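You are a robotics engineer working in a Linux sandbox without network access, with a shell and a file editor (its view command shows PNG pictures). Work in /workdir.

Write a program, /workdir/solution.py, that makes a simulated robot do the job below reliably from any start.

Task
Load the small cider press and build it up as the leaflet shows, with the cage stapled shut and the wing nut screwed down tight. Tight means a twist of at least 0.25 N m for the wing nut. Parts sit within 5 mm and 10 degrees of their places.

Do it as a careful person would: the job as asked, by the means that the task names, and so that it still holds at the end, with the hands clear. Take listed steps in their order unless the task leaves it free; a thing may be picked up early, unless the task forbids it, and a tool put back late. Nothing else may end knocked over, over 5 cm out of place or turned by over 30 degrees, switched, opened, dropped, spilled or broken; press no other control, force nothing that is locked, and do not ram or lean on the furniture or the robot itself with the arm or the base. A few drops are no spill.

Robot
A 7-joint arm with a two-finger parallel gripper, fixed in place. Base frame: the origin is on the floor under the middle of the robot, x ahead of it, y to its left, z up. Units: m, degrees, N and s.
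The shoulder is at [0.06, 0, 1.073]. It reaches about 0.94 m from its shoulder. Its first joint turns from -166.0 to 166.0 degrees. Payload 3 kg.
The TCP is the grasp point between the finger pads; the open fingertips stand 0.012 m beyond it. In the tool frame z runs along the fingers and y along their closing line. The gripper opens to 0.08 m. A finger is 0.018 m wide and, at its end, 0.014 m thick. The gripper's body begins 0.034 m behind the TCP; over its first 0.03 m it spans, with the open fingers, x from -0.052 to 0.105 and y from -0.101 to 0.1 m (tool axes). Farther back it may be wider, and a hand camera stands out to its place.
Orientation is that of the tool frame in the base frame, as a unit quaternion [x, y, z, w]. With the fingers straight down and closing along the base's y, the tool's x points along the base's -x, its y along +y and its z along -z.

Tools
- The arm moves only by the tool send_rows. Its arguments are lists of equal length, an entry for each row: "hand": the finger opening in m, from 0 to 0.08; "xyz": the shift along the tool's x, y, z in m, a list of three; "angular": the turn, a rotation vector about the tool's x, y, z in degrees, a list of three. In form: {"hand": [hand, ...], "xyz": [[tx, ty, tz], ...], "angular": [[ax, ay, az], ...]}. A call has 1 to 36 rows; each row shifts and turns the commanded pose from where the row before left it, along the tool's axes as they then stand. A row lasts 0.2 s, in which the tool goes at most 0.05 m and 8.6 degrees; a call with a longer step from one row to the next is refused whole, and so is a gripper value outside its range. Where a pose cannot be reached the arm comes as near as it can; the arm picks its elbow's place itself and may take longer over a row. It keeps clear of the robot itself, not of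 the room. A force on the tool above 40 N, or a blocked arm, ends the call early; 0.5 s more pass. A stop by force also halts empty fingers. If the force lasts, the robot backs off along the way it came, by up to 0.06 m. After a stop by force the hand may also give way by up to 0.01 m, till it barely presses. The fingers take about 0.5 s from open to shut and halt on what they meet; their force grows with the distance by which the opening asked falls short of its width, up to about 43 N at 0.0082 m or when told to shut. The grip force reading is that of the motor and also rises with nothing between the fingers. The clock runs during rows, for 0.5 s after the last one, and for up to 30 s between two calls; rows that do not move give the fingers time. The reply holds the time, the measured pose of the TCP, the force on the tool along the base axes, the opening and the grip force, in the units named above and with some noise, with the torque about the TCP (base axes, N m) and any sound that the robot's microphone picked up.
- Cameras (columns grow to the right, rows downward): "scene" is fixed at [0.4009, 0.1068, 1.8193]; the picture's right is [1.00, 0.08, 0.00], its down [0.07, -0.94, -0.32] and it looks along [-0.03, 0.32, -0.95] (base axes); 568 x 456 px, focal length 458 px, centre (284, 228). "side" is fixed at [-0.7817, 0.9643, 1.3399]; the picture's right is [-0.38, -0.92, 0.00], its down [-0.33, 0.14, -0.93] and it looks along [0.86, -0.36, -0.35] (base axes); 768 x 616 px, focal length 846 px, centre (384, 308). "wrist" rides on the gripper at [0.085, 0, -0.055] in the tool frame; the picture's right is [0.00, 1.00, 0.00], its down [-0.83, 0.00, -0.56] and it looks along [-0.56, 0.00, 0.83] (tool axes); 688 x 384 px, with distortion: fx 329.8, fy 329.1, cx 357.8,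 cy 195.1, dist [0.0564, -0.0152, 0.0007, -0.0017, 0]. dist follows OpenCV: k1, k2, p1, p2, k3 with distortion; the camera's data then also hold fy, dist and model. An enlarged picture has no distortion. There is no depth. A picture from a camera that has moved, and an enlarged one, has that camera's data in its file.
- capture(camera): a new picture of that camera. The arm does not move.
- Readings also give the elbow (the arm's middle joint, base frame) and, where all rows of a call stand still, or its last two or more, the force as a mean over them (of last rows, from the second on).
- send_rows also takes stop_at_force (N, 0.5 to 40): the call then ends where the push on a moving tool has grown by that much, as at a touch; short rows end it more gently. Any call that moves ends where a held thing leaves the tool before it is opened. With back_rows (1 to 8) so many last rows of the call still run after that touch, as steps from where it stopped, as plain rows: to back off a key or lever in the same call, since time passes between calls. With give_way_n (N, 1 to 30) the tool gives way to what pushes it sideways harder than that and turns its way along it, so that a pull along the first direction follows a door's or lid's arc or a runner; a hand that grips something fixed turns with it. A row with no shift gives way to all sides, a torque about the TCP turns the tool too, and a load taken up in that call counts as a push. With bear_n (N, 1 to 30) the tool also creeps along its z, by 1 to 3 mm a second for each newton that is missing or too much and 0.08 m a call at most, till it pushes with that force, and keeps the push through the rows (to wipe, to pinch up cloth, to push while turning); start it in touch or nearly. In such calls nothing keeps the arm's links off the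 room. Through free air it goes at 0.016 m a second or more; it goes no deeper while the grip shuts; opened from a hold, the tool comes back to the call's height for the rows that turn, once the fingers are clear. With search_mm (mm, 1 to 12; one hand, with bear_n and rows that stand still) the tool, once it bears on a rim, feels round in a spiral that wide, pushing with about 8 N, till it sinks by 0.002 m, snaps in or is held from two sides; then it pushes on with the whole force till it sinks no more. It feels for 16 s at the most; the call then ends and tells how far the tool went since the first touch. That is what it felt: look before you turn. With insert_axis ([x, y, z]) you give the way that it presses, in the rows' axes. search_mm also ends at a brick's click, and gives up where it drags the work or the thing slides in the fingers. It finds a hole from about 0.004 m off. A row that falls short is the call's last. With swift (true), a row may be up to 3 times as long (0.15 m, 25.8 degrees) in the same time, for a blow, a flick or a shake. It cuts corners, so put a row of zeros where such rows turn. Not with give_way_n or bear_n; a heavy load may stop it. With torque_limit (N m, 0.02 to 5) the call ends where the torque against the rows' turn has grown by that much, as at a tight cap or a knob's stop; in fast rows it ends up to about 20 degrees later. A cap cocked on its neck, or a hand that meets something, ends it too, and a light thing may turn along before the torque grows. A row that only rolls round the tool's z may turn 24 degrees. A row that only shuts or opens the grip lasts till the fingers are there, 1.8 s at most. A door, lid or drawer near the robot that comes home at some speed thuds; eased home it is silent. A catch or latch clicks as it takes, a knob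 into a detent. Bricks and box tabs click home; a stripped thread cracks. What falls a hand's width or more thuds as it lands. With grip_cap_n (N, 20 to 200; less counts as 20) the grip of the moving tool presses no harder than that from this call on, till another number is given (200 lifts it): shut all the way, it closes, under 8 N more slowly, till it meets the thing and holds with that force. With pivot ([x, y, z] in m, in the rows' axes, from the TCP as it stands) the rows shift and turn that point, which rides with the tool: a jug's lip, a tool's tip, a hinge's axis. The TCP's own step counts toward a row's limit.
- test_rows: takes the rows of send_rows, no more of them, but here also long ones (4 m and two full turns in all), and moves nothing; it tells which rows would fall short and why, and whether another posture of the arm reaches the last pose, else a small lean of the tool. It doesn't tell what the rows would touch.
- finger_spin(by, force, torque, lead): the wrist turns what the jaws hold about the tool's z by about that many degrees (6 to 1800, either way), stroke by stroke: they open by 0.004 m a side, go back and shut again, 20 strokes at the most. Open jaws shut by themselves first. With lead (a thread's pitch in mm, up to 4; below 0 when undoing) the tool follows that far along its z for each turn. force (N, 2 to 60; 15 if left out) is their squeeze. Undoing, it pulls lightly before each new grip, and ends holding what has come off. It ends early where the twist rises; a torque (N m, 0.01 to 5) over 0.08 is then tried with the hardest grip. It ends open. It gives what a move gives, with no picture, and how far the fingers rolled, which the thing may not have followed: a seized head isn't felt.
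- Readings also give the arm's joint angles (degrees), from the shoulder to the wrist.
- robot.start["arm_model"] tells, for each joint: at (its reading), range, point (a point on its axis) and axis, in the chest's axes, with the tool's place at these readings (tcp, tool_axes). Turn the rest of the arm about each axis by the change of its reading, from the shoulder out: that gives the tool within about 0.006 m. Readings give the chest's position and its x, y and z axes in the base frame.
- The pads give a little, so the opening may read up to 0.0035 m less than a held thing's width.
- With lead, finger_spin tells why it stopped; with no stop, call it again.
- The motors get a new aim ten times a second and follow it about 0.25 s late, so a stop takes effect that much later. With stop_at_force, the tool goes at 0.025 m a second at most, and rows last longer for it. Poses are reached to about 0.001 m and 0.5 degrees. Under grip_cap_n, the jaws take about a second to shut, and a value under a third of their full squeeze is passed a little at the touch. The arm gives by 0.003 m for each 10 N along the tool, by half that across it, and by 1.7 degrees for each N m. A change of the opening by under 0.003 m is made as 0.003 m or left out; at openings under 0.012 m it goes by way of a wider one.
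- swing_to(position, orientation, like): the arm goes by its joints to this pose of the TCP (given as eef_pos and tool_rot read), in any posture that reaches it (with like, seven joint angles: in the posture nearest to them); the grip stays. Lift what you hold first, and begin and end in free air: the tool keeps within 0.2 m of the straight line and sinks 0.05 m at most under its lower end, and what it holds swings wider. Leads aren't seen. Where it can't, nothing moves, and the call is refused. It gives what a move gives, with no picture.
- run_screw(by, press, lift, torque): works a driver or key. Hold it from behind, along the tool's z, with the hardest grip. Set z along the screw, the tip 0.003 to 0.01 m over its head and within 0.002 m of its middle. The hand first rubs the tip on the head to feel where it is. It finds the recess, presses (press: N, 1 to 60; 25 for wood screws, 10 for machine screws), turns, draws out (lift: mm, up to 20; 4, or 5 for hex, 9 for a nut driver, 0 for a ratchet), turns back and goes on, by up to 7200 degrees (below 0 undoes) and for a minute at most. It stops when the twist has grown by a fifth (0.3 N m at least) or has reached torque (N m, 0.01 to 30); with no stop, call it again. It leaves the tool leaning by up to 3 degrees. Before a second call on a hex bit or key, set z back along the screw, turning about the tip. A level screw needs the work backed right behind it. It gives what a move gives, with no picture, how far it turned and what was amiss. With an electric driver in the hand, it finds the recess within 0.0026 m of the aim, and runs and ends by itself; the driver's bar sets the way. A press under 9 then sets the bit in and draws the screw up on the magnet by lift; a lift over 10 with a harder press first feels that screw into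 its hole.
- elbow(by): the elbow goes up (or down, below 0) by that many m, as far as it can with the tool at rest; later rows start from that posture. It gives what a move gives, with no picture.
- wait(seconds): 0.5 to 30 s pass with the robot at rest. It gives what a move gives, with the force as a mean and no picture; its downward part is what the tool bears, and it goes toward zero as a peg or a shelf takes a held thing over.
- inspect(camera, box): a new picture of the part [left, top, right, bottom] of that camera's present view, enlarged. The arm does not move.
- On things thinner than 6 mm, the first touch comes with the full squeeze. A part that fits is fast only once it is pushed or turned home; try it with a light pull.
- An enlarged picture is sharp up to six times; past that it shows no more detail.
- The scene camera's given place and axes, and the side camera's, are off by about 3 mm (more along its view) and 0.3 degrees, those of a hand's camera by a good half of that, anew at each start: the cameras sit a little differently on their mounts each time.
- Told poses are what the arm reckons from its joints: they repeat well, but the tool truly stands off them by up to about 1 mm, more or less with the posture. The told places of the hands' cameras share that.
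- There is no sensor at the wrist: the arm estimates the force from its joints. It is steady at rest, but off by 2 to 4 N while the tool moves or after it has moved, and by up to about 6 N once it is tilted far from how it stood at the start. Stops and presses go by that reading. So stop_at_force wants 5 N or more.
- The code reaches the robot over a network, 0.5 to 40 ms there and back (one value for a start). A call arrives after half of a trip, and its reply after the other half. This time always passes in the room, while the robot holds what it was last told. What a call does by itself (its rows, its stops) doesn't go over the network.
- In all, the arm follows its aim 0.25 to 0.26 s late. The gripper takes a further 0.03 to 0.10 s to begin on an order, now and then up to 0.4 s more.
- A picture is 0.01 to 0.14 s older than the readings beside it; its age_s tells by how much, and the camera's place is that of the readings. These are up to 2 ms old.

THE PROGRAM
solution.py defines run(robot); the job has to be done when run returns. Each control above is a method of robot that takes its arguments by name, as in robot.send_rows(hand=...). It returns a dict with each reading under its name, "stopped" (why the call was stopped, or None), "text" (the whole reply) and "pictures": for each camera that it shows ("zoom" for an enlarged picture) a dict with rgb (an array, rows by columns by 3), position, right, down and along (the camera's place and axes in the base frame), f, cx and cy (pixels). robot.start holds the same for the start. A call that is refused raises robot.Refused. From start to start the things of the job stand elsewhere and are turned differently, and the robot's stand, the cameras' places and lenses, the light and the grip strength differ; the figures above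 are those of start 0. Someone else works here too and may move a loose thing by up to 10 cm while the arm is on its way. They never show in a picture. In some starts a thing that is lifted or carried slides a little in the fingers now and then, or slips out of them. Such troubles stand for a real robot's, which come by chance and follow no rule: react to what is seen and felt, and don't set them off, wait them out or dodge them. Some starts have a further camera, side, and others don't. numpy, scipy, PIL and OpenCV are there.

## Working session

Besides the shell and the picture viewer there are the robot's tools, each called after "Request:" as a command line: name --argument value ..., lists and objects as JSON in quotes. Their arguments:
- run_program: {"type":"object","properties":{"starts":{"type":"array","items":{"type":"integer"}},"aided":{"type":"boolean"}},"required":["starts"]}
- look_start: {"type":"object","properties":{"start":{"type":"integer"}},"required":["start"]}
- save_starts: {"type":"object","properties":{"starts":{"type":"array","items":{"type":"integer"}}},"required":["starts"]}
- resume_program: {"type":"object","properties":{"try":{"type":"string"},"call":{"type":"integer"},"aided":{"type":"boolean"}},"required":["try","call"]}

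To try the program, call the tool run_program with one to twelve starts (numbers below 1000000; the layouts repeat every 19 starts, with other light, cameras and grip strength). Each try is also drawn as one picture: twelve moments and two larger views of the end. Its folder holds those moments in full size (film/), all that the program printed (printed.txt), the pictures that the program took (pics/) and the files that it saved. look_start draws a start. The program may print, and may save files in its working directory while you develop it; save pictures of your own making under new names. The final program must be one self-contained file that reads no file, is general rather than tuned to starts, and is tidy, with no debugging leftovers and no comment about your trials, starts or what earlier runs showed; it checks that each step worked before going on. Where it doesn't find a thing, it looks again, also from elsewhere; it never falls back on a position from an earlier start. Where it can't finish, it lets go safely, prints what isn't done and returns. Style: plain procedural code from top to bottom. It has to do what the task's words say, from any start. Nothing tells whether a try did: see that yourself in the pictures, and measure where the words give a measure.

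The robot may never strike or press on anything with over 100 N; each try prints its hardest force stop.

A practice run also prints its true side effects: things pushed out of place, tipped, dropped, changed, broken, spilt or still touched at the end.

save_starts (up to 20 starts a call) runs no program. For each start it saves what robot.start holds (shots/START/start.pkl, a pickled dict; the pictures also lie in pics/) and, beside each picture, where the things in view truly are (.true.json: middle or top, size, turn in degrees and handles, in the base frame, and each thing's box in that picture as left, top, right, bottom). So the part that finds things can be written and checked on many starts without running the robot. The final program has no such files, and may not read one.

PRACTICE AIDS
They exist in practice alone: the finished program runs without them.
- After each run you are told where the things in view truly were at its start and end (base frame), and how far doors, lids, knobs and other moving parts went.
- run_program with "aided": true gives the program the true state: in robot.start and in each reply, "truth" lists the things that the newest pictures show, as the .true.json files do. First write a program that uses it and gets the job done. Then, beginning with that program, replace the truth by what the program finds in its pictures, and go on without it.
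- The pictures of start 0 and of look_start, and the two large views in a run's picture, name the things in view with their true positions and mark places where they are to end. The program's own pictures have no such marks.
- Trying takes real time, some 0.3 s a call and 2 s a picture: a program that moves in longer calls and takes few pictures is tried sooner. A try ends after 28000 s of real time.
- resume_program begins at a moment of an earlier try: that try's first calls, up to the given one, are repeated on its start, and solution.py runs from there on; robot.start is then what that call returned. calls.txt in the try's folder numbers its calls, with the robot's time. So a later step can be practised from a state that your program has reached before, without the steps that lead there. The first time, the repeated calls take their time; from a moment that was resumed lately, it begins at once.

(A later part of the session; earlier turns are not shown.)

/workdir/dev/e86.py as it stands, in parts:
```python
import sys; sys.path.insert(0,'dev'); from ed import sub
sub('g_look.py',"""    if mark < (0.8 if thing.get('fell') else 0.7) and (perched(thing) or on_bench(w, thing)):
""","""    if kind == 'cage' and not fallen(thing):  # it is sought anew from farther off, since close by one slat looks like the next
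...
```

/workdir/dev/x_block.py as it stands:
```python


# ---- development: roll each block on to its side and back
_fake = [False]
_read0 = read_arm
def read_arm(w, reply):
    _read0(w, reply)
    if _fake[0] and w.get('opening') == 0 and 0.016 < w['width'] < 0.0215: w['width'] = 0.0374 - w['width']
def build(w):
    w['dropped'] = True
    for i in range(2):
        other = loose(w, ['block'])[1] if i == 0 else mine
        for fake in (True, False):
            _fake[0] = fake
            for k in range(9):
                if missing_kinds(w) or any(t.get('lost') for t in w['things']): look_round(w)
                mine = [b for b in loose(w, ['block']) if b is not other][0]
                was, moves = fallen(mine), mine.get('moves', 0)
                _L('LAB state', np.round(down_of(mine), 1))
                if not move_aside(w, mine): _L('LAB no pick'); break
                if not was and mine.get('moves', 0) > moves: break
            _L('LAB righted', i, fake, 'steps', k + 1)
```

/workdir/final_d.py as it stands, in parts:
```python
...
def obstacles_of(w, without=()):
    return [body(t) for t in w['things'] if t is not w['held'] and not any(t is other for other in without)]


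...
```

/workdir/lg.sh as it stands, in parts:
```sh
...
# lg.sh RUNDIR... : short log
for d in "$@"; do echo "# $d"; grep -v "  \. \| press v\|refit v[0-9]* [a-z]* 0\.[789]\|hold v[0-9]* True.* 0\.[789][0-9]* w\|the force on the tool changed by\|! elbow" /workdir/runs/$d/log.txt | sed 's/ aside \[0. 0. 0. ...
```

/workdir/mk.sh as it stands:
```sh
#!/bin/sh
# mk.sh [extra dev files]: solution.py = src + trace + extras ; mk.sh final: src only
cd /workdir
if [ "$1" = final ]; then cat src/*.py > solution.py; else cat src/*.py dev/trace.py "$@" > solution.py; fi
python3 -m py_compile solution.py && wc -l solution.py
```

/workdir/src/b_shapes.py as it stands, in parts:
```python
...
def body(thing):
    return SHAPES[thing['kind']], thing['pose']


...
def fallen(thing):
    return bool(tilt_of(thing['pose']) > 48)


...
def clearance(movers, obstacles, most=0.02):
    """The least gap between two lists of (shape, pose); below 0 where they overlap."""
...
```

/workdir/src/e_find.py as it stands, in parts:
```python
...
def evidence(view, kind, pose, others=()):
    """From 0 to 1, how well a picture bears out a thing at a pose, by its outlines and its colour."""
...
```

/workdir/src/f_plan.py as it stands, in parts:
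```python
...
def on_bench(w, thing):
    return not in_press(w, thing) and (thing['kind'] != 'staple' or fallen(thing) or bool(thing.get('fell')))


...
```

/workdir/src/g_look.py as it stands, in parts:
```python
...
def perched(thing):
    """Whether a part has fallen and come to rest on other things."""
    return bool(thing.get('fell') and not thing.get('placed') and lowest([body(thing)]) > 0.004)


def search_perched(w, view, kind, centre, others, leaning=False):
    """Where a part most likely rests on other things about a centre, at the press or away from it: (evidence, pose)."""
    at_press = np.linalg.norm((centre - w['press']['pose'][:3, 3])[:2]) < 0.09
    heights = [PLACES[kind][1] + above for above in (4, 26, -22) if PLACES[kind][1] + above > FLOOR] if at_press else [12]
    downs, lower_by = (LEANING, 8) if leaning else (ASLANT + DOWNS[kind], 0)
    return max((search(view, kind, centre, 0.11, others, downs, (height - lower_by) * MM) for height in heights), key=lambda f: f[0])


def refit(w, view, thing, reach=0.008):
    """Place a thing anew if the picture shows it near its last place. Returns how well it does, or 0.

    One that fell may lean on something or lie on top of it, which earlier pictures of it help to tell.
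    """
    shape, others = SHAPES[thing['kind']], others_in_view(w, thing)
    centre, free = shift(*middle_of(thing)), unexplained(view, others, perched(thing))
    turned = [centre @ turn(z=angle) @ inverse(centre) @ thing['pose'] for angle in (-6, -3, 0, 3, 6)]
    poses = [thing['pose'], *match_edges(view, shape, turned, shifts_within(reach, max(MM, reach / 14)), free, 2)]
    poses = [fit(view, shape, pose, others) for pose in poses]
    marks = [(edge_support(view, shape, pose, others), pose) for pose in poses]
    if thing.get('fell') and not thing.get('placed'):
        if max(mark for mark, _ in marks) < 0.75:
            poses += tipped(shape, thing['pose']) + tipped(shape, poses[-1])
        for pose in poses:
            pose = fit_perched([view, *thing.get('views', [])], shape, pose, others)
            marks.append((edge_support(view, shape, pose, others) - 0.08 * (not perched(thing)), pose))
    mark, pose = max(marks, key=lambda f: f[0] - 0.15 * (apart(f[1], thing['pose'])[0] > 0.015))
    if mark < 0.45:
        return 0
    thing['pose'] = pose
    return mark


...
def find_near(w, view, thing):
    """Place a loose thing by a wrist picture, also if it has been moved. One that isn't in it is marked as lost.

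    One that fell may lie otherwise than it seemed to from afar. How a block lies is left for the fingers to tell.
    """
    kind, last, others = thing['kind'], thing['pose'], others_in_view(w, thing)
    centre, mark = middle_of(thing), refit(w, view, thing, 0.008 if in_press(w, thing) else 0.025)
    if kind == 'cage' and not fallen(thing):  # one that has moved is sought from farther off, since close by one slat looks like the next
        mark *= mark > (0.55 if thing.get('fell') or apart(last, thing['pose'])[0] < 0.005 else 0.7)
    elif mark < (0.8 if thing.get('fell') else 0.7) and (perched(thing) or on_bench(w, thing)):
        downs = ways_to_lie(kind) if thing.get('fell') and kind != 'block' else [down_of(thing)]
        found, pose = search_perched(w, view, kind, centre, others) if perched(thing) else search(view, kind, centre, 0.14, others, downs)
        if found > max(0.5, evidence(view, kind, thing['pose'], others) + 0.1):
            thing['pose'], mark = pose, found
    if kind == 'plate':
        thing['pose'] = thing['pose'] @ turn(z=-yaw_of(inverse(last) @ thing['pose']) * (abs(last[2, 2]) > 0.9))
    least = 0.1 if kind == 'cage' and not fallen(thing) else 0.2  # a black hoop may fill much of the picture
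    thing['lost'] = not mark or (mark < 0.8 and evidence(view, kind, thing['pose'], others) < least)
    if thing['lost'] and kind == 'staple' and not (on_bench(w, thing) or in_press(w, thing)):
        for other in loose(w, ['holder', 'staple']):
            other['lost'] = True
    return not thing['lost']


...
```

```bash
cd /workdir
f(){ grep -v '  \. ' runs/082_start$1/log.txt | awk "/righted $2 True/{f=1} /righted $2 False/{f=0} f" | grep -v 'as was asked\|LAB state' | sed 's/ aside.*//; s/^\[\([0-9]*\) [0-9]*s\]/\1/; s/  */ /g' | cut -c1-100; }; f 3 1; echo; f 2 1 | head -48; grep -v '  \. ' runs/082_start8/log.txt | awk '/^\[302 /{f=1} /^\[321 /{f=0} f' | cut -c1-110
```

```text
258 LAB righted 1 True steps 5
258 == pick block [0.138, 0.557, 0.75] at [ 0. 0. 20.] lean 0 skew (0, 0) cost 0.5
261 refit v53 block 0.66 [-0.1 0.7 0. ] [-0. 0. 0.2]
263 refit v54 block 0.74 [-0.1 0.3 0. ] [-0. 0. -0.1]
270 == pick block [0.138, 0.558, 0.749] at [-6. 27. 10.] lean 45 skew (0, 0) cost 4.8
275 refit v55 block 0.76 [ 0. -0.7 0.2] [ 0.1 0. -0. ]
277 refit v56 block 0.83 [ 0. 0.8 -0.3] [-0.6 0. 0. ]
281 hold v57 True [ 0. -0.1 2.8] [-0.4 -0.7 0.4] 0.93 w 0.02
281 == bench [0.13 0.59]
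292 hold v58 True [-0.3 0. -0.3] [ 0.2 0.7 -0.2] 0.93 w 0.02
296 lower True calls 15
301 refit v59 block 0.56 [-5.7 -0. -1.5] [ 0. 13.5 0. ]
301 == look round ['block'] t 489.3
304 found v60 [('block', [0.139, 0.591, 0.788], 98, None)]
306 refit v61 block 0.79 [0.4 0. 0.6] [ 0. -2. -0.]
306 == pick block [0.138, 0.591, 0.788] at [ -0. -27. 19.] lean 60 skew (0, 0) cost 1.2
309 refit v62 block 0.85 [0.2 0. 0.1] [-0. 0.8 -0. ]
311 refit v63 block 0.77 [-0.3 0. -0.2] [0. 1. 0.]
317 hold v64 True [-25.8 -0.4 14.1] [-1.1 -4.6 0.4] 0.79 w 0.0172
317 == bench [0.14 0.59]
323 hold v65 True [0.1 0.5 0.1] [-0.8 -0.4 0. ] 0.74 w 0.0172
330 refit v66 block 0.79 [0.6 0.3 0. ] [-0. -0. -0.6]
330 == pick block [0.138, 0.594, 0.75] at [ 0. 0. 20.] lean 0 skew (0, 0) cost 0.4
337 refit v67 block 0.81 [-0.5 -0.5 -0. ] [ 0. 0. -0.3]
339 refit v68 block 0.76 [-0. 0.2 -0. ] [ 0. 0. -0.1]
344 hold v69 True [-0.8 -0.1 -0.9] [-0.5 -3. -0.2] 0.94 w 0.0173
344 == bench [0.14 0.59]
346 hold v70 True [0. 0.4 0. ] [-0.5 0.2 -0.7] 0.93 w 0.0173
354 refit v71 block 0.76 [-0.4 0. -0. ] [ 0. 0. -0.9]

377 LAB righted 1 True steps 6
377 == pick block [0.701, -0.044, 0.75] at [ 0. 0. 20.] lean 0 skew (0, 0) cost 0.0
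380 refit v71 block 0.72 [-0.1 5. 3.4] [ 2.6 -0.6 0. ]
382 refit v72 block 0.79 [ 0.1 -0.4 0. ] [-0. -0. -0.1]
389 == pick block [0.697, -0.042, 0.752] at [-6. 27. 10.] lean -31 skew (0, 0) cost 5.3
395 refit v73 block 0 [ 0. -0. -0.] [ 0. -0. -0.]
396 == look round ['block'] t 635.9
402 found v74 [('block', [0.7, -0.044, 0.75], 67, None)]
402 == pick block [0.7, -0.044, 0.75] at [ 0. 0. 20.] lean 0 skew (0, 0) cost 0.0
405 refit v75 block 0.71 [0.8 2.6 3.1] [ 3.5 -1.4 -0.1]
407 refit v76 block 0.78 [-0.1 -0.3 0. ] [-0. -0. -0.1]
413 == pick block [0.698, -0.043, 0.752] at [-7. 27. 10.] lean 52 skew (0, 0) cost 5.0
416 refit v77 block 0.65 [-0.1 -1.7 -0.6] [ 0.7 -0. -0. ]
418 refit v78 block 0.66 [0. 0.2 0.3] [-0.5 0. 0. ]
422 hold v79 True [-3.8 0.4 8.4] [ 0.1 1.5 -0.3] 0.93 w 0.0194
422 == bench [ 0.69 -0.05]
427 hold v80 True [-0.1 -0. -0.2] [ 0.2 0.1 -0.2] 0.95 w 0.0194
436 refit v81 block 0.81 [-1.1 3.4 -0.2] [ 0.1 3.6 -2.1]
436 == pick block [0.7, -0.044, 0.791] at [ 0. 39. 20.] lean 38 skew (0, 0) cost 2.5
442 refit v82 block 0.5 [-6.2 -0.2 0.3] [-0. 1.3 -0. ]
444 refit v83 block 0.5 [ 0.4 -5.6 10.1] [-18.8 -4. -0.2]
446 == pick block [0.712, -0.045, 0.789] at [ 0. 27. 20.] lean 31 skew (0, 0) cost 1.5
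449 refit v84 block 0.65 [ 0.2 -0.8 2.4] [-0. 1.4 0.5]
451 refit v85 block 0.8 [-0.2 -0.9 2.6] [ 0. -1.6 -0.5]
455 hold v86 True [-8.3 0.1 16.2] [ 0.4 -7.6 -0.3] 0.72 w 0.0172
455 == bench [ 0.7 -0.04]
460 hold v87 True [0.1 0.2 0.1] [ 0.3 0.3 -0.2] 0.75 w 0.0172
467 refit v88 block 0.59 [ -1.3 -10.1 1.1] [0. 0.1 0.5]
467 == pick block [0.695, -0.035, 0.755] at [ 0. 0. 20.] lean 0 skew (0, 0) cost 0.0
471 refit v89 block 0.78 [-0.3 11.3 -1.2] [-0. -0.1 -0.8]
472 == pick block [0.703, -0.043, 0.755] at [ 0. 0. 20.] lean 0 skew (0, 0) cost 0.4
475 refit v90 block 0.71 [-0. 1. -0.1] [-0. -0. -0.2]
477 refit v91 block 0.7 [-0.2 -1.5 0.2] [0. 0.1 0.8]
481 hold v92 True [-3.1 0.3 8.8] [ 0.2 -5.8 0.3] 0.94 w 0.0172
481 == bench [ 0.7 -0.04]
483 hold v93 True [ 0. -0. 0.] [-0. -0.1 0.1] 0.94 w 0.0172
490 refit v94 block 0.79 [-1.4 2.3 -0. ] [0. 0. 0.1]
[302 546s] hold v59 True [-9.   0.4  4.8] [-0.2 -1.5  0.3] 0.88 w 0.019400000000000004
[302 546s] == bench [ 0.59 -0.34]
[305 563s] hold v60 True [ 0.1 -0.2  0.1] [ 0.  -1.1  0.2] 0.83 w 0.019400000000000004
[309 570s]   ! send_rows {'stop_at_force': 8} ['stopped in row 4: the force on the tool changed by as much as 
[314 575s] refit v61 block 0.73 [ 1.5  0.  -0.1] [-0.   5.7 -0. ]
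[314 575s] LAB state [ 0. -1. -0.]
[314 578s] == pick block [0.69, -0.352, 0.788] at [ 0. 39. 20.] lean -9 skew (0, 0) cost 4.0 aside [0. 0. 0.] 
[320 589s] refit v62 block 0.73 [ 11.5   0.  -16.4] [ -0.  -10.3   0. ]
```

```bash
cd /workdir && export OMP_NUM_THREADS=1 OPENBLAS_NUM_THREADS=1 && python3 - <<'EOF'
import sys
sys.path.insert(0,'dev'); from ed import sub
sub('g_look.py','''def search_perched(''','''def may_lean(w, thing):
    """Whether a part may lie aslant. A block does so only on other things."""
    alone = thing['kind'] == 'block' and not perched(thing) and clearance([body(thing)], obstacles_of(w, [thing]), 0.01) >= 0.01
    return thing.get('fell') and not thing.get('placed') and not alone


def search_perched(''')
sub('g_look.py','''    if thing.get('fell') and not thing.get('placed'):
        if max(''','''    if may_lean(w, thing):
        if max(''')
sub('g_look.py','''    elif mark < (0.8 if thing.get('fell') else 0.7) and (perched(thing) or on_bench(w, thing)):
''','''    elif mark < (0.8 if may_lean(w, thing) else 0.7) and (perched(thing) or on_bench(w, thing)):
''')
sub('g_look.py','''        if found > max(0.5, evidence(view, kind, thing['pose'], others) + 0.1):
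''','''        if found > max(0.5, evidence(view, kind, thing['pose'], others) + 0.1, mark * (kind == 'block' and fallen(thing))):
''')
EOF
./mk.sh dev/x_block.py
```

```text
2438 solution.py
```

Request:
run_program --starts '[7,3,8,2]' --aided false

```text
start 7: the program ran to its end; ended at 566 s after 341 calls; force stops 0; side effects: none; picture: runs/083_start7/film.png
truly, at the start (base frame, m): pulp bundle middle [0.293, 0.429, 0.771], turned 150.0 degrees; cage half middle [0.554, 0.575, 0.786], turned -47.0 degrees; cage staple middle [0.284, 0.623, 0.767], turned -10.0 degrees; half-moon board middle [0.189, 0.746, 0.758], turned -117.0 degrees; press block middle [0.082, 0.637, 0.75], turned -128.0 degrees; pulp bundle middle [0.519, 0.189, 0.771], turned 124.0 degrees; cage half middle [0.662, 0.385, 0.786], turned -37.0 degrees; cage staple middle [0.294, 0.678, 0.767], turned -10.0 degrees; half-moon board middle [0.574, 0.307, 0.758], turned -77.0 degrees; press block middle [0.378, 0.309, 0.75], turned 46.0 degrees; pressure plate middle [0.764, 0.18, 0.75], turned 123.0 degrees; wing nut middle [0.689, 0.498, 0.755], turned -24.0 degrees; staple block middle [0.289, 0.651, 0.753], turned -10.0 degrees
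truly, at the end (base frame, m): pulp bundle middle [0.293, 0.429, 0.771], turned 150.0 degrees; cage half middle [0.554, 0.575, 0.786], turned -47.0 degrees; cage staple middle [0.284, 0.623, 0.767], turned -10.0 degrees; half-moon board middle [0.189, 0.746, 0.758], turned -117.0 degrees; press block middle [0.175, 0.558, 0.75], turned -146.0 degrees; pulp bundle middle [0.519, 0.189, 0.771], turned 124.0 degrees; cage half middle [0.662, 0.385, 0.786], turned -37.0 degrees; cage staple middle [0.294, 0.678, 0.767], turned -10.0 degrees; half-moon board middle [0.574, 0.307, 0.758], turned -77.0 degrees; press block middle [0.666, 0.21, 0.75], turned 29.0 degrees; pressure plate middle [0.764, 0.18, 0.75], turned 123.0 degrees; wing nut middle [0.689, 0.498, 0.755], turned -24.0 degrees; staple block middle [0.289, 0.651, 0.753], turned -10.0 degrees
The press is built up and the wing nut is tight.

start 3: the program ran to its end; ended at 753 s after 487 calls; force stops 0; side effects: none; picture: runs/083_start3/film.png
truly, at the start (base frame, m): pulp bundle middle [0.399, 0.218, 0.771], turned -14.0 degrees; cage half middle [0.47, 0.591, 0.786], turned 173.0 degrees; cage staple middle [0.22, 0.505, 0.767], turned -32.0 degrees; half-moon board middle [0.355, 0.74, 0.758], turned -59.0 degrees; press block middle [0.116, 0.565, 0.75], turned 39.0 degrees; pulp bundle middle [0.607, 0.145, 0.771], turned -115.0 degrees; cage half middle [0.762, 0.279, 0.786], turned -123.0 degrees; cage staple middle [0.25, 0.552, 0.767], turned -32.0 degrees; half-moon board middle [0.627, 0.447, 0.758], turned -2.0 degrees; press block middle [0.57, 0.274, 0.75], turned -169.0 degrees; pressure plate middle [0.795, 0.136, 0.75], turned 83.0 degrees; wing nut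 middle [0.66, 0.049, 0.755], turned -6.0 degrees; staple block middle [0.235, 0.529, 0.753], turned -32.0 degrees
truly, at the end (base frame, m): pulp bundle middle [0.399, 0.218, 0.771], turned -14.0 degrees; cage half middle [0.47, 0.591, 0.786], turned 173.0 degrees; cage staple middle [0.22, 0.505, 0.767], turned -32.0 degrees; half-moon board middle [0.355, 0.74, 0.758], turned -59.0 degrees; press block middle [0.139, 0.594, 0.75], turned -14.0 degrees; pulp bundle middle [0.607, 0.145, 0.771], turned -115.0 degrees; cage half middle [0.762, 0.279, 0.786], turned -123.0 degrees; cage staple middle [0.25, 0.552, 0.767], turned -32.0 degrees; half-moon board middle [0.627, 0.447, 0.758], turned -2.0 degrees; press block middle [0.522, 0.17, 0.75], turned -26.0 degrees; pressure plate middle [0.795, 0.136, 0.75], turned 83.0 degrees; wing nut middle [0.66, 0.049, 0.755], turned -6.0 degrees; staple block middle [0.235, 0.529, 0.753], turned -32.0 degrees
The press is built up and the wing nut is tight.

start 8: the program ran to its end; ended at 590 s after 357 calls; force stops 0; side effects: none; picture: runs/083_start8/film.png
truly, at the start (base frame, m): pulp bundle middle [0.629, 0.229, 0.771], turned -38.0 degrees; cage half middle [0.852, 0.171, 0.786], turned 34.0 degrees; cage staple middle [0.74, 0.297, 0.767], turned -65.0 degrees; half-moon board middle [0.856, -0.005, 0.758], turned 39.0 degrees; press block middle [0.778, 0.439, 0.75], turned -146.0 degrees; pulp bundle middle [0.547, 0.037, 0.771], turned 107.0 degrees; cage half middle [0.713, -0.401, 0.786], turned -84.0 degrees; cage staple middle [0.791, 0.321, 0.767], turned -65.0 degrees; half-moon board middle [0.919, -0.215, 0.758], turned -171.0 degrees; press block middle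 [0.671, -0.149, 0.75], turned -84.0 degrees; pressure plate middle [0.565, -0.218, 0.75], turned 153.0 degrees; wing nut middle [0.562, -0.423, 0.755], turned 52.0 degrees
truly, at the end (base frame, m): pulp bundle middle [0.629, 0.229, 0.771], turned -38.0 degrees; cage half middle [0.852, 0.171, 0.786], turned 34.0 degrees; cage staple middle [0.74, 0.297, 0.767], turned -65.0 degrees; half-moon board middle [0.856, -0.005, 0.758], turned 39.0 degrees; press block middle [0.661, -0.216, 0.75], turned -146.0 degrees; pulp bundle middle [0.547, 0.037, 0.771], turned 107.0 degrees; cage half middle [0.713, -0.401, 0.786], turned -84.0 degrees; cage staple middle [0.791, 0.321, 0.767], turned -65.0 degrees; half-moon board middle [0.919, -0.215, 0.758], turned -171.0 degrees; press block middle [0.591, -0.32, 0.75], turned -46.0 degrees; pressure plate middle [0.565, -0.218, 0.75], turned 153.0 degrees; wing nut middle [0.562, -0.423, 0.755], turned 52.0 degrees
The press is built up and the wing nut is tight.

start 2: the program ran to its end; ended at 829 s after 522 calls; force stops 1, the hardest at 40 N; side effects: none; picture: runs/083_start2/film.png
truly, at the start (base frame, m): pulp bundle middle [0.92, 0.022, 0.771], turned -30.0 degrees; cage half middle [0.729, -0.381, 0.786], turned -39.0 degrees; cage staple middle [0.847, -0.078, 0.767], turned -136.0 degrees; half-moon board middle [0.691, -0.155, 0.758], turned -2.0 degrees; press block middle [0.755, -0.026, 0.75], turned 40.0 degrees; pulp bundle middle [0.338, -0.57, 0.771], turned 134.0 degrees; cage half middle [0.565, -0.533, 0.786], turned -31.0 degrees; cage staple middle [0.886, -0.118, 0.767], turned -136.0 degrees; half-moon board middle [0.414, -0.446, 0.758], turned -4.0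 degrees; press block middle [0.428, -0.205, 0.75], turned 117.0 degrees; pressure plate middle [0.207, -0.603, 0.75], turned 154.0 degrees; wing nut middle [0.395, -0.317, 0.755], turned -174.0 degrees
truly, at the end (base frame, m): pulp bundle middle [0.92, 0.022, 0.771], turned -30.0 degrees; cage half middle [0.729, -0.381, 0.786], turned -39.0 degrees; cage staple middle [0.847, -0.078, 0.767], turned -136.0 degrees; half-moon board middle [0.691, -0.155, 0.758], turned -2.0 degrees; press block middle [0.7, -0.044, 0.75], turned -126.0 degrees; pulp bundle middle [0.338, -0.57, 0.771], turned 134.0 degrees; cage half middle [0.565, -0.533, 0.786], turned -31.0 degrees; cage staple middle [0.886, -0.118, 0.767], turned -136.0 degrees; half-moon board middle [0.414, -0.446, 0.758], turned -4.0 degrees; press block middle [0.596, -0.113, 0.75], turned 149.0 degrees; pressure plate middle [0.207, -0.603, 0.75], turned 154.0 degrees; wing nut middle [0.395, -0.317, 0.755], turned -174.0 degrees; staple block middle [0.866, -0.098, 0.753], turned -136.0 degrees
The press is built up and the wing nut is tight.
```

```bash
cd /workdir && for s in 7 3 8 2; do echo "-- $s: $(grep 'LAB righted\|LAB no' runs/083_start$s/log.txt | sed 's/.*LAB //' | tr '\n' ';')"; done; grep -h -B2 'passed its limit' runs/083_start*/log.txt | cut -c1-150
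```

```text
-- 7: righted 0 True steps 9;righted 0 False steps 4;righted 1 True steps 9;righted 1 False steps 2;
-- 3: righted 0 True steps 9;righted 0 False steps 5;righted 1 True steps 9;righted 1 False steps 4;
-- 8: righted 0 True steps 9;righted 0 False steps 2;righted 1 True steps 9;righted 1 False steps 3;
-- 2: righted 0 True steps 9;righted 0 False steps 5;righted 1 True steps 5;righted 1 False steps 6;
[172 299s]   . 5 rows err [0.7 0.1 1.9] 0.4 z 22.1 F [ 0.7 -1.3  4. ] M [0.28 0.1  0.03] w 0.018200000000000004 q [ -9  33  -2 123  -8  27 -52]
[173 300s]   . 2 rows err [ 0.3 -0.3 -0.1] 0.3 z 20.1 F [ 0.7 -1.6  4.5] M [ 0.37  0.05 -0.03] w 0.018200000000000004 q [ -9  34  -2 123  -9  27 -52]
[174 301s]   ! send_rows {'stop_at_force': 8} ['stopped in row 3: the force on the tool passed its limit at 40 N (the readings are from after the stop
```

```bash
cd /workdir && g(){ grep -v '  \. ' runs/083_start$1/log.txt | awk "/^\[$2/{f=1} /$3/{f=0} f" | grep -v 'as was asked\|LAB state\|lower True' | sed 's/ aside.*//; s/^\[\([0-9]*\) [0-9]*s\]/\1/; s/  */ /g; s/ skew (0, 0)//' | cut -c1-90; }; g 7 '[0-9]* [0-9]*s. survey' 'righted 0 True' | head -34; echo; awk '/^\[16[0-9] /{f=1} /^\[178 /{f=0} f' runs/083_start2/log.txt | sed 's/ q \[.*//; s/  */ /g' | cut -c1-120
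```

```text
29 survey ['pr', 'le', 'pl', 'bu', 'bu', 'ho', 'bo', 'bo', 'ca', 'ca', 'bl', 'bl', 'nu', '
29 == pick block [0.378, 0.307, 0.75] at [ 0. 0. 20.] lean 31 cost 1.1
32 refit v5 block 0.74 [ 1.1 1.5 -0. ] [ 0. -0. 3.2]
34 refit v6 block 0.83 [ 0.2 -0.3 -0. ] [-0. -0. -0.2]
39 == pick block [0.378, 0.309, 0.749] at [ -6. -27. 10.] lean 45 cost 4.8
42 refit v7 block 0.61 [-0. -0.2 -0. ] [ 0.3 0. -0. ]
44 refit v8 block 0.48 [ 0. -0.1 1.2] [-0.9 0. -0. ]
48 hold v9 True [-2.4 0. 12.7] [-0.5 -0.2 0.7] 0.95 w 0.0193
48 == bench [0.64 0.2 ]
55 hold v10 True [1.1 0. 1.4] [ 0.3 -1.4 -0.3] 0.87 w 0.0193
63 refit v11 block 0.82 [-0.2 -0. 0.3] [-0. -5.5 0. ]
63 == pick block [0.629, 0.209, 0.788] at [ 0. -39. 20.] lean 60 cost 1.2
70 refit v12 block 0.57 [-14.2 0. -0.5] [ 0. 4.1 -0. ]
71 == pick block [0.623, 0.197, 0.788] at [ 0. -27. 20.] lean 60 cost 1.2
74 refit v13 block 0.52 [-0.5 0. 0.1] [0. 1.6 0. ]
75 == pick block [0.622, 0.198, 0.788] at [ 0. -39. 20.] lean 52 cost 1.5
78 refit v14 block 0.74 [-0.9 0. 0.1] [0. 1.3 0. ]
80 refit v15 block 0.8 [-0.1 0. 0. ] [0. 0.6 0. ]
87 == pick block [0.623, 0.197, 0.788] at [ 0. -39. 20.] lean 52 cost 1.5
90 refit v16 block 0.49 [ 0.8 -0. 2.1] [ 0. -0.5 -0. ]
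91 == pick block [0.622, 0.198, 0.788] at [ 0. -27. 20.] lean 52 cost 1.5
94 refit v17 block 0.74 [-0.6 0. 0.2] [-0. 2.1 0. ]
96 refit v18 block 0.84 [-0.4 0. -0.1] [-0. -0.8 -0. ]
103 == pick block [0.623, 0.197, 0.788] at [ 0. -27. 20.] lean 52 cost 1.5
106 refit v19 block 0.47 [ 0.8 -0. 2.2] [-0. 0.1 -0. ]
107 == pick block [0.622, 0.198, 0.788] at [ 0. -39. 20.] lean 60 cost 1.6
110 refit v20 block 0.8 [-0.9 0. 0.6] [0. 2. 0.]
112 refit v21 block 0.71 [ 0.1 0. -0. ] [ 0. -0.6 0. ]

[160 280s] . 7 rows err [-0.7 -0.2 -0.6] 0.3 z 176.4 F [ 0. -0.6 0.1] M [ 0.1 0.05 -0.14] w 0.034
[160 280s] LAB state [ 0. -0. -1.]
[160 283s] == pick block [0.6, -0.108, 0.75] at [ 0. 0. 20.] lean 0 skew (0, 0) cost 0.3 aside [0. 0. 0.] t 255.0
[161 287s] . 25 rows err [ 0.3 0.2 -0.5] 0.3 z 89.0 F [-0.2 0.7 1. ] M [ 0.01 0.07 -0.07] w 0.034
[162 287s] . 1 rows err [ 0.2 0.2 -0.6] 0.3 z 88.9 F [-0.19 0.69 1.02] M [ 0.01 0.07 -0.07] w 0.031
[163 288s] refit v30 block 0.69 [0. 0.3 0. ] [ 0. -0. -0.4]
[164 290s] . 10 rows err [ 0.5 0.5 -0.7] 0.3 z 46.8 F [ 0.3 -1.4 -0.1] M [0.31 0.13 0. ] w 0.031
[165 290s] refit v31 block 0.52 [0.4 1.7 0. ] [0. 0. 0.7]
[166 292s] . 6 rows err [-0. 0.6 -0.1] 0.4 z 19.4 F [ 0.9 -0.8 -0.8] M [0.26 0.16 0.01] w 0.031
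[167 293s] . 1 rows err [-0. 0.6 0. ] 0.4 z 19.5 F [ 0.83 -0.79 -0.72] M [0.29 0.12 0. ] w 0.018200000000000004
[168 294s] . 7 rows err [ 0.4 0.4 -0.9] 0.4 z 51.6 F [-0.6 -0.6 -0.5] M [ 0.18 0. -0.04] w 0.018200000000000004
[169 295s] hold v32 True [ 0.4 -0. -5.3] [ 0. -6.6 0.3] 0.89 w 0.018200000000000004
[169 295s] == bench [ 0.6 -0.11]
[170 296s] . 1 rows err [ 0.1 1.1 -0.8] 0.2 z 35.4 F [ 0.3 -0.3 0.1] M [0.06 0.09 0.01] w 0.018200000000000004
[171 297s] hold v33 True [ 0. -0. 0.] [0. 0.1 0.1] 0.85 w 0.018200000000000004
[172 299s] . 5 rows err [0.7 0.1 1.9] 0.4 z 22.1 F [ 0.7 -1.3 4. ] M [0.28 0.1 0.03] w 0.018200000000000004
[173 300s] . 2 rows err [ 0.3 -0.3 -0.1] 0.3 z 20.1 F [ 0.7 -1.6 4.5] M [ 0.37 0.05 -0.03] w 0.018200000000000004
[174 301s] ! send_rows {'stop_at_force': 8} ['stopped in row 3: the force on the tool passed its limit at 40 N (the read
[174 301s] . 4 rows err [ 0.6 -0.8 7.5] 0.3 z 18.7 F [0.6 0.7 0. ] M [0.05 0.06 0.04] w 0.018200000000000004
[175 302s] . 1 rows err [0. 0. 0.] 0.2 z 18.7 F [0.17 0.56 0.23] M [0.05 0.01 0.06] w 0.0222
[176 303s] . 5 rows err [-0.5 0.3 -0.1] 0.2 z 43.6 F [ 0.3 0.5 -0.6] M [ 0.02 0.14 -0.12] w 0.0222
[177 304s] . 3 rows err [-0.6 -0.1 -0.4] 0.0 z 88.3 F [ 0.7 -0.6 -1.4] M [ 0.22 0.23 -0.08] w 0.0222
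```

```bash
cd /workdir && ls && wc -l src/*.py && cat mk.sh && diff <(cat src_old13/*.py) <(cat src/*.py) | head -300
```

```text
__pycache__
a.png
b.png
c.png
dev
dump.py
dump2.py
dump3.py
ex_lib.py
final_a.py
final_b.py
final_c.py
final_d.py
lg.sh
m0.png
m1.png
mc
mk.sh
mont.py
pics
rs.py
runs
sh.py
shots
solution.py
src
src_old1
src_old10
src_old11
src_old12
src_old13
src_old2
src_old3
src_old4
src_old5
src_old6
src_old7
src_old8
src_old9
start0
tri.py
    19 src/a_head.py
   249 src/b_shapes.py
   374 src/c_arm.py
   229 src/d_vision.py
   218 src/e_find.py
   507 src/f_plan.py
   317 src/g_look.py
   319 src/h_handle.py
   110 src/i_run.py
  2342 total
#!/bin/sh
# mk.sh [extra dev files]: solution.py = src + trace + extras ; mk.sh final: src only
cd /workdir
if [ "$1" = final ]; then cat src/*.py > solution.py; else cat src/*.py dev/trace.py "$@" > solution.py; fi
python3 -m py_compile solution.py && wc -l solution.py
240c240
<     return bool(tilt_of(thing['pose']) > 30)
---
>     return bool(tilt_of(thing['pose']) > 48)
837a838,843
> def tipped(shape, pose):
>     """A pose tipped a little to all sides, about the shape's middle."""
>     centre = shift(*apply(pose, shape['middle']))
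>     return [centre @ turn(x, y) @ inverse(centre) @ pose for x, y in circle(11, corners=6)]
> 
> 
847a854,857
> def mean_support(views, shape, pose, others):
>     return np.mean([edge_support(view, shape, pose, others) for view in views])
> 
> 
879a890
> LEANING = [(x, y, -1) for x, y in circle(0.65, corners=8)]  # or against them
1208a1220,1221
>         if kind == 'block':  # let go aslant, it bounces on to any side
>             tilts = tilts[tilts @ aim > 0.98]
1352a1366,1371
> def off_part(tool, thing, grasp, height):
>     """The tool at a height on its way down to a grasp. Where a part stands aslant, the last of that way follows its axis."""
>     along = 0 if grasp['pinch'] else min(height, 0.028)
>     return shift(*along * thing['pose'][:3, 2]) @ raised(tool, height - along)
> 
> 
1373c1392,1393
<         cost += tightness(w, tool, opening, obstacles) + cost_of_skew(skew)
---
>         heights = (0, 0.028) if tilt_of(thing['pose']) > 10 and not grasp['pinch'] else [0]
>         cost += max(tightness(w, off_part(tool, thing, grasp, height), opening, obstacles) for height in heights) + cost_of_skew(skew)
1666c1686,1692
< def search_perched(w, view, kind, centre, others):
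---
> def may_lean(w, thing):
>     """Whether a part may lie aslant. A block does so only on other things."""
>     alone = thing['kind'] == 'block' and not perched(thing) and clearance([body(thing)], obstacles_of(w, [thing]), 0.01) >= 0.01
>     return thing.get('fell') and not thing.get('placed') and not alone
> 
> 
> def search_perched(w, view, kind, centre, others, leaning=False):
1670c1696,1697
<     return max((search(view, kind, centre, 0.11, others, ASLANT + DOWNS[kind], height * MM) for height in heights), key=lambda f: f[0])
---
>     downs, lower_by = (LEANING, 8) if leaning else (ASLANT + DOWNS[kind], 0)
>     return max((search(view, kind, centre, 0.11, others, downs, (height - lower_by) * MM) for height in heights), key=lambda f: f[0])
1684,1686c1711,1714
<     if thing.get('fell') and not thing.get('placed'):
<         tilts = circle(11, corners=6) if max(mark for mark, _ in marks) < 0.75 else []
<         for pose in poses + [centre @ turn(x, y) @ inverse(centre) @ pose for pose in (thing['pose'], poses[-1]) for x, y in tilts]:
---
>     if may_lean(w, thing):
>         if max(mark for mark, _ in marks) < 0.75:
>             poses += tipped(shape, thing['pose']) + tipped(shape, poses[-1])
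>         for pose in poses:
1710c1738
<     elif mark < (0.8 if thing.get('fell') else 0.7) and (perched(thing) or on_bench(w, thing)):
---
>     elif mark < (0.8 if may_lean(w, thing) else 0.7) and (perched(thing) or on_bench(w, thing)):
1713c1741
<         if found > max(0.5, evidence(view, kind, thing['pose'], others) + 0.1):
---
>         if found > max(0.5, evidence(view, kind, thing['pose'], others) + 0.1, mark * (kind == 'block' and fallen(thing))):
1717c1745,1746
<     thing['lost'] = not mark or (mark < 0.8 and evidence(view, kind, thing['pose'], others) < 0.2)
---
>     least = 0.1 if kind == 'cage' and not fallen(thing) else 0.2  # a black hoop may fill much of the picture
>     thing['lost'] = not mark or (mark < 0.8 and evidence(view, kind, thing['pose'], others) < least)
1782,1783c1811,1812
<     for view in views:
<         mark, pose = search_perched(w, view, kind, point, others)
---
>     for leaning, view in product((False, True), views):
>         mark, pose = search_perched(w, view, kind, point, others, leaning)
1785c1814,1816
<             pose = fit_perched(views, shape, fit_perched(views, shape, pose, others), others)
---
>             for _ in range(2):
>                 poses = [fit_perched(views, shape, start, others) for start in [pose, *tipped(shape, pose)]]
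>                 pose = max(poses, key=lambda pose: mean_support(views, shape, pose, others))
1794c1825
<         mark = np.mean([edge_support(view, SHAPES[kind], pose, obstacles_of(w)) for view in views])
---
>         mark = mean_support(views, SHAPES[kind], pose, obstacles_of(w))
1797c1828
<         if mark > 0.8:
---
>         if mark > 0.76:
1912,1914c1943,1945
<     thing, planned = pick['thing'], tool_for(pick)
<     if not travel(w, raised(planned, 0.07)):
<         pick['grasp']['cost'] += 2
---
>     thing, grasp, planned = pick['thing'], pick['grasp'], tool_for(pick)
>     if not travel(w, off_part(planned, thing, grasp, 0.07)):
>         grasp['cost'] += 2
1921c1952
<             pick['grasp']['cost'] += 2 if fallen(thing) and not seen else 0.4
---
>             grasp['cost'] += 2 if fallen(thing) and not seen else 0.4
1923,1924c1954,1955
<         if not move(w, [raised(tool_for(pick), max(height, 0.022)), raised(tool_for(pick), height)], 0.005, stop_at_force=12):
<             pick['grasp']['cost'] += 2
---
>         if not move(w, [off_part(tool_for(pick), thing, grasp, h) for h in (max(height, 0.022), height)], 0.005, stop_at_force=12):
>             grasp['cost'] += 2
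```

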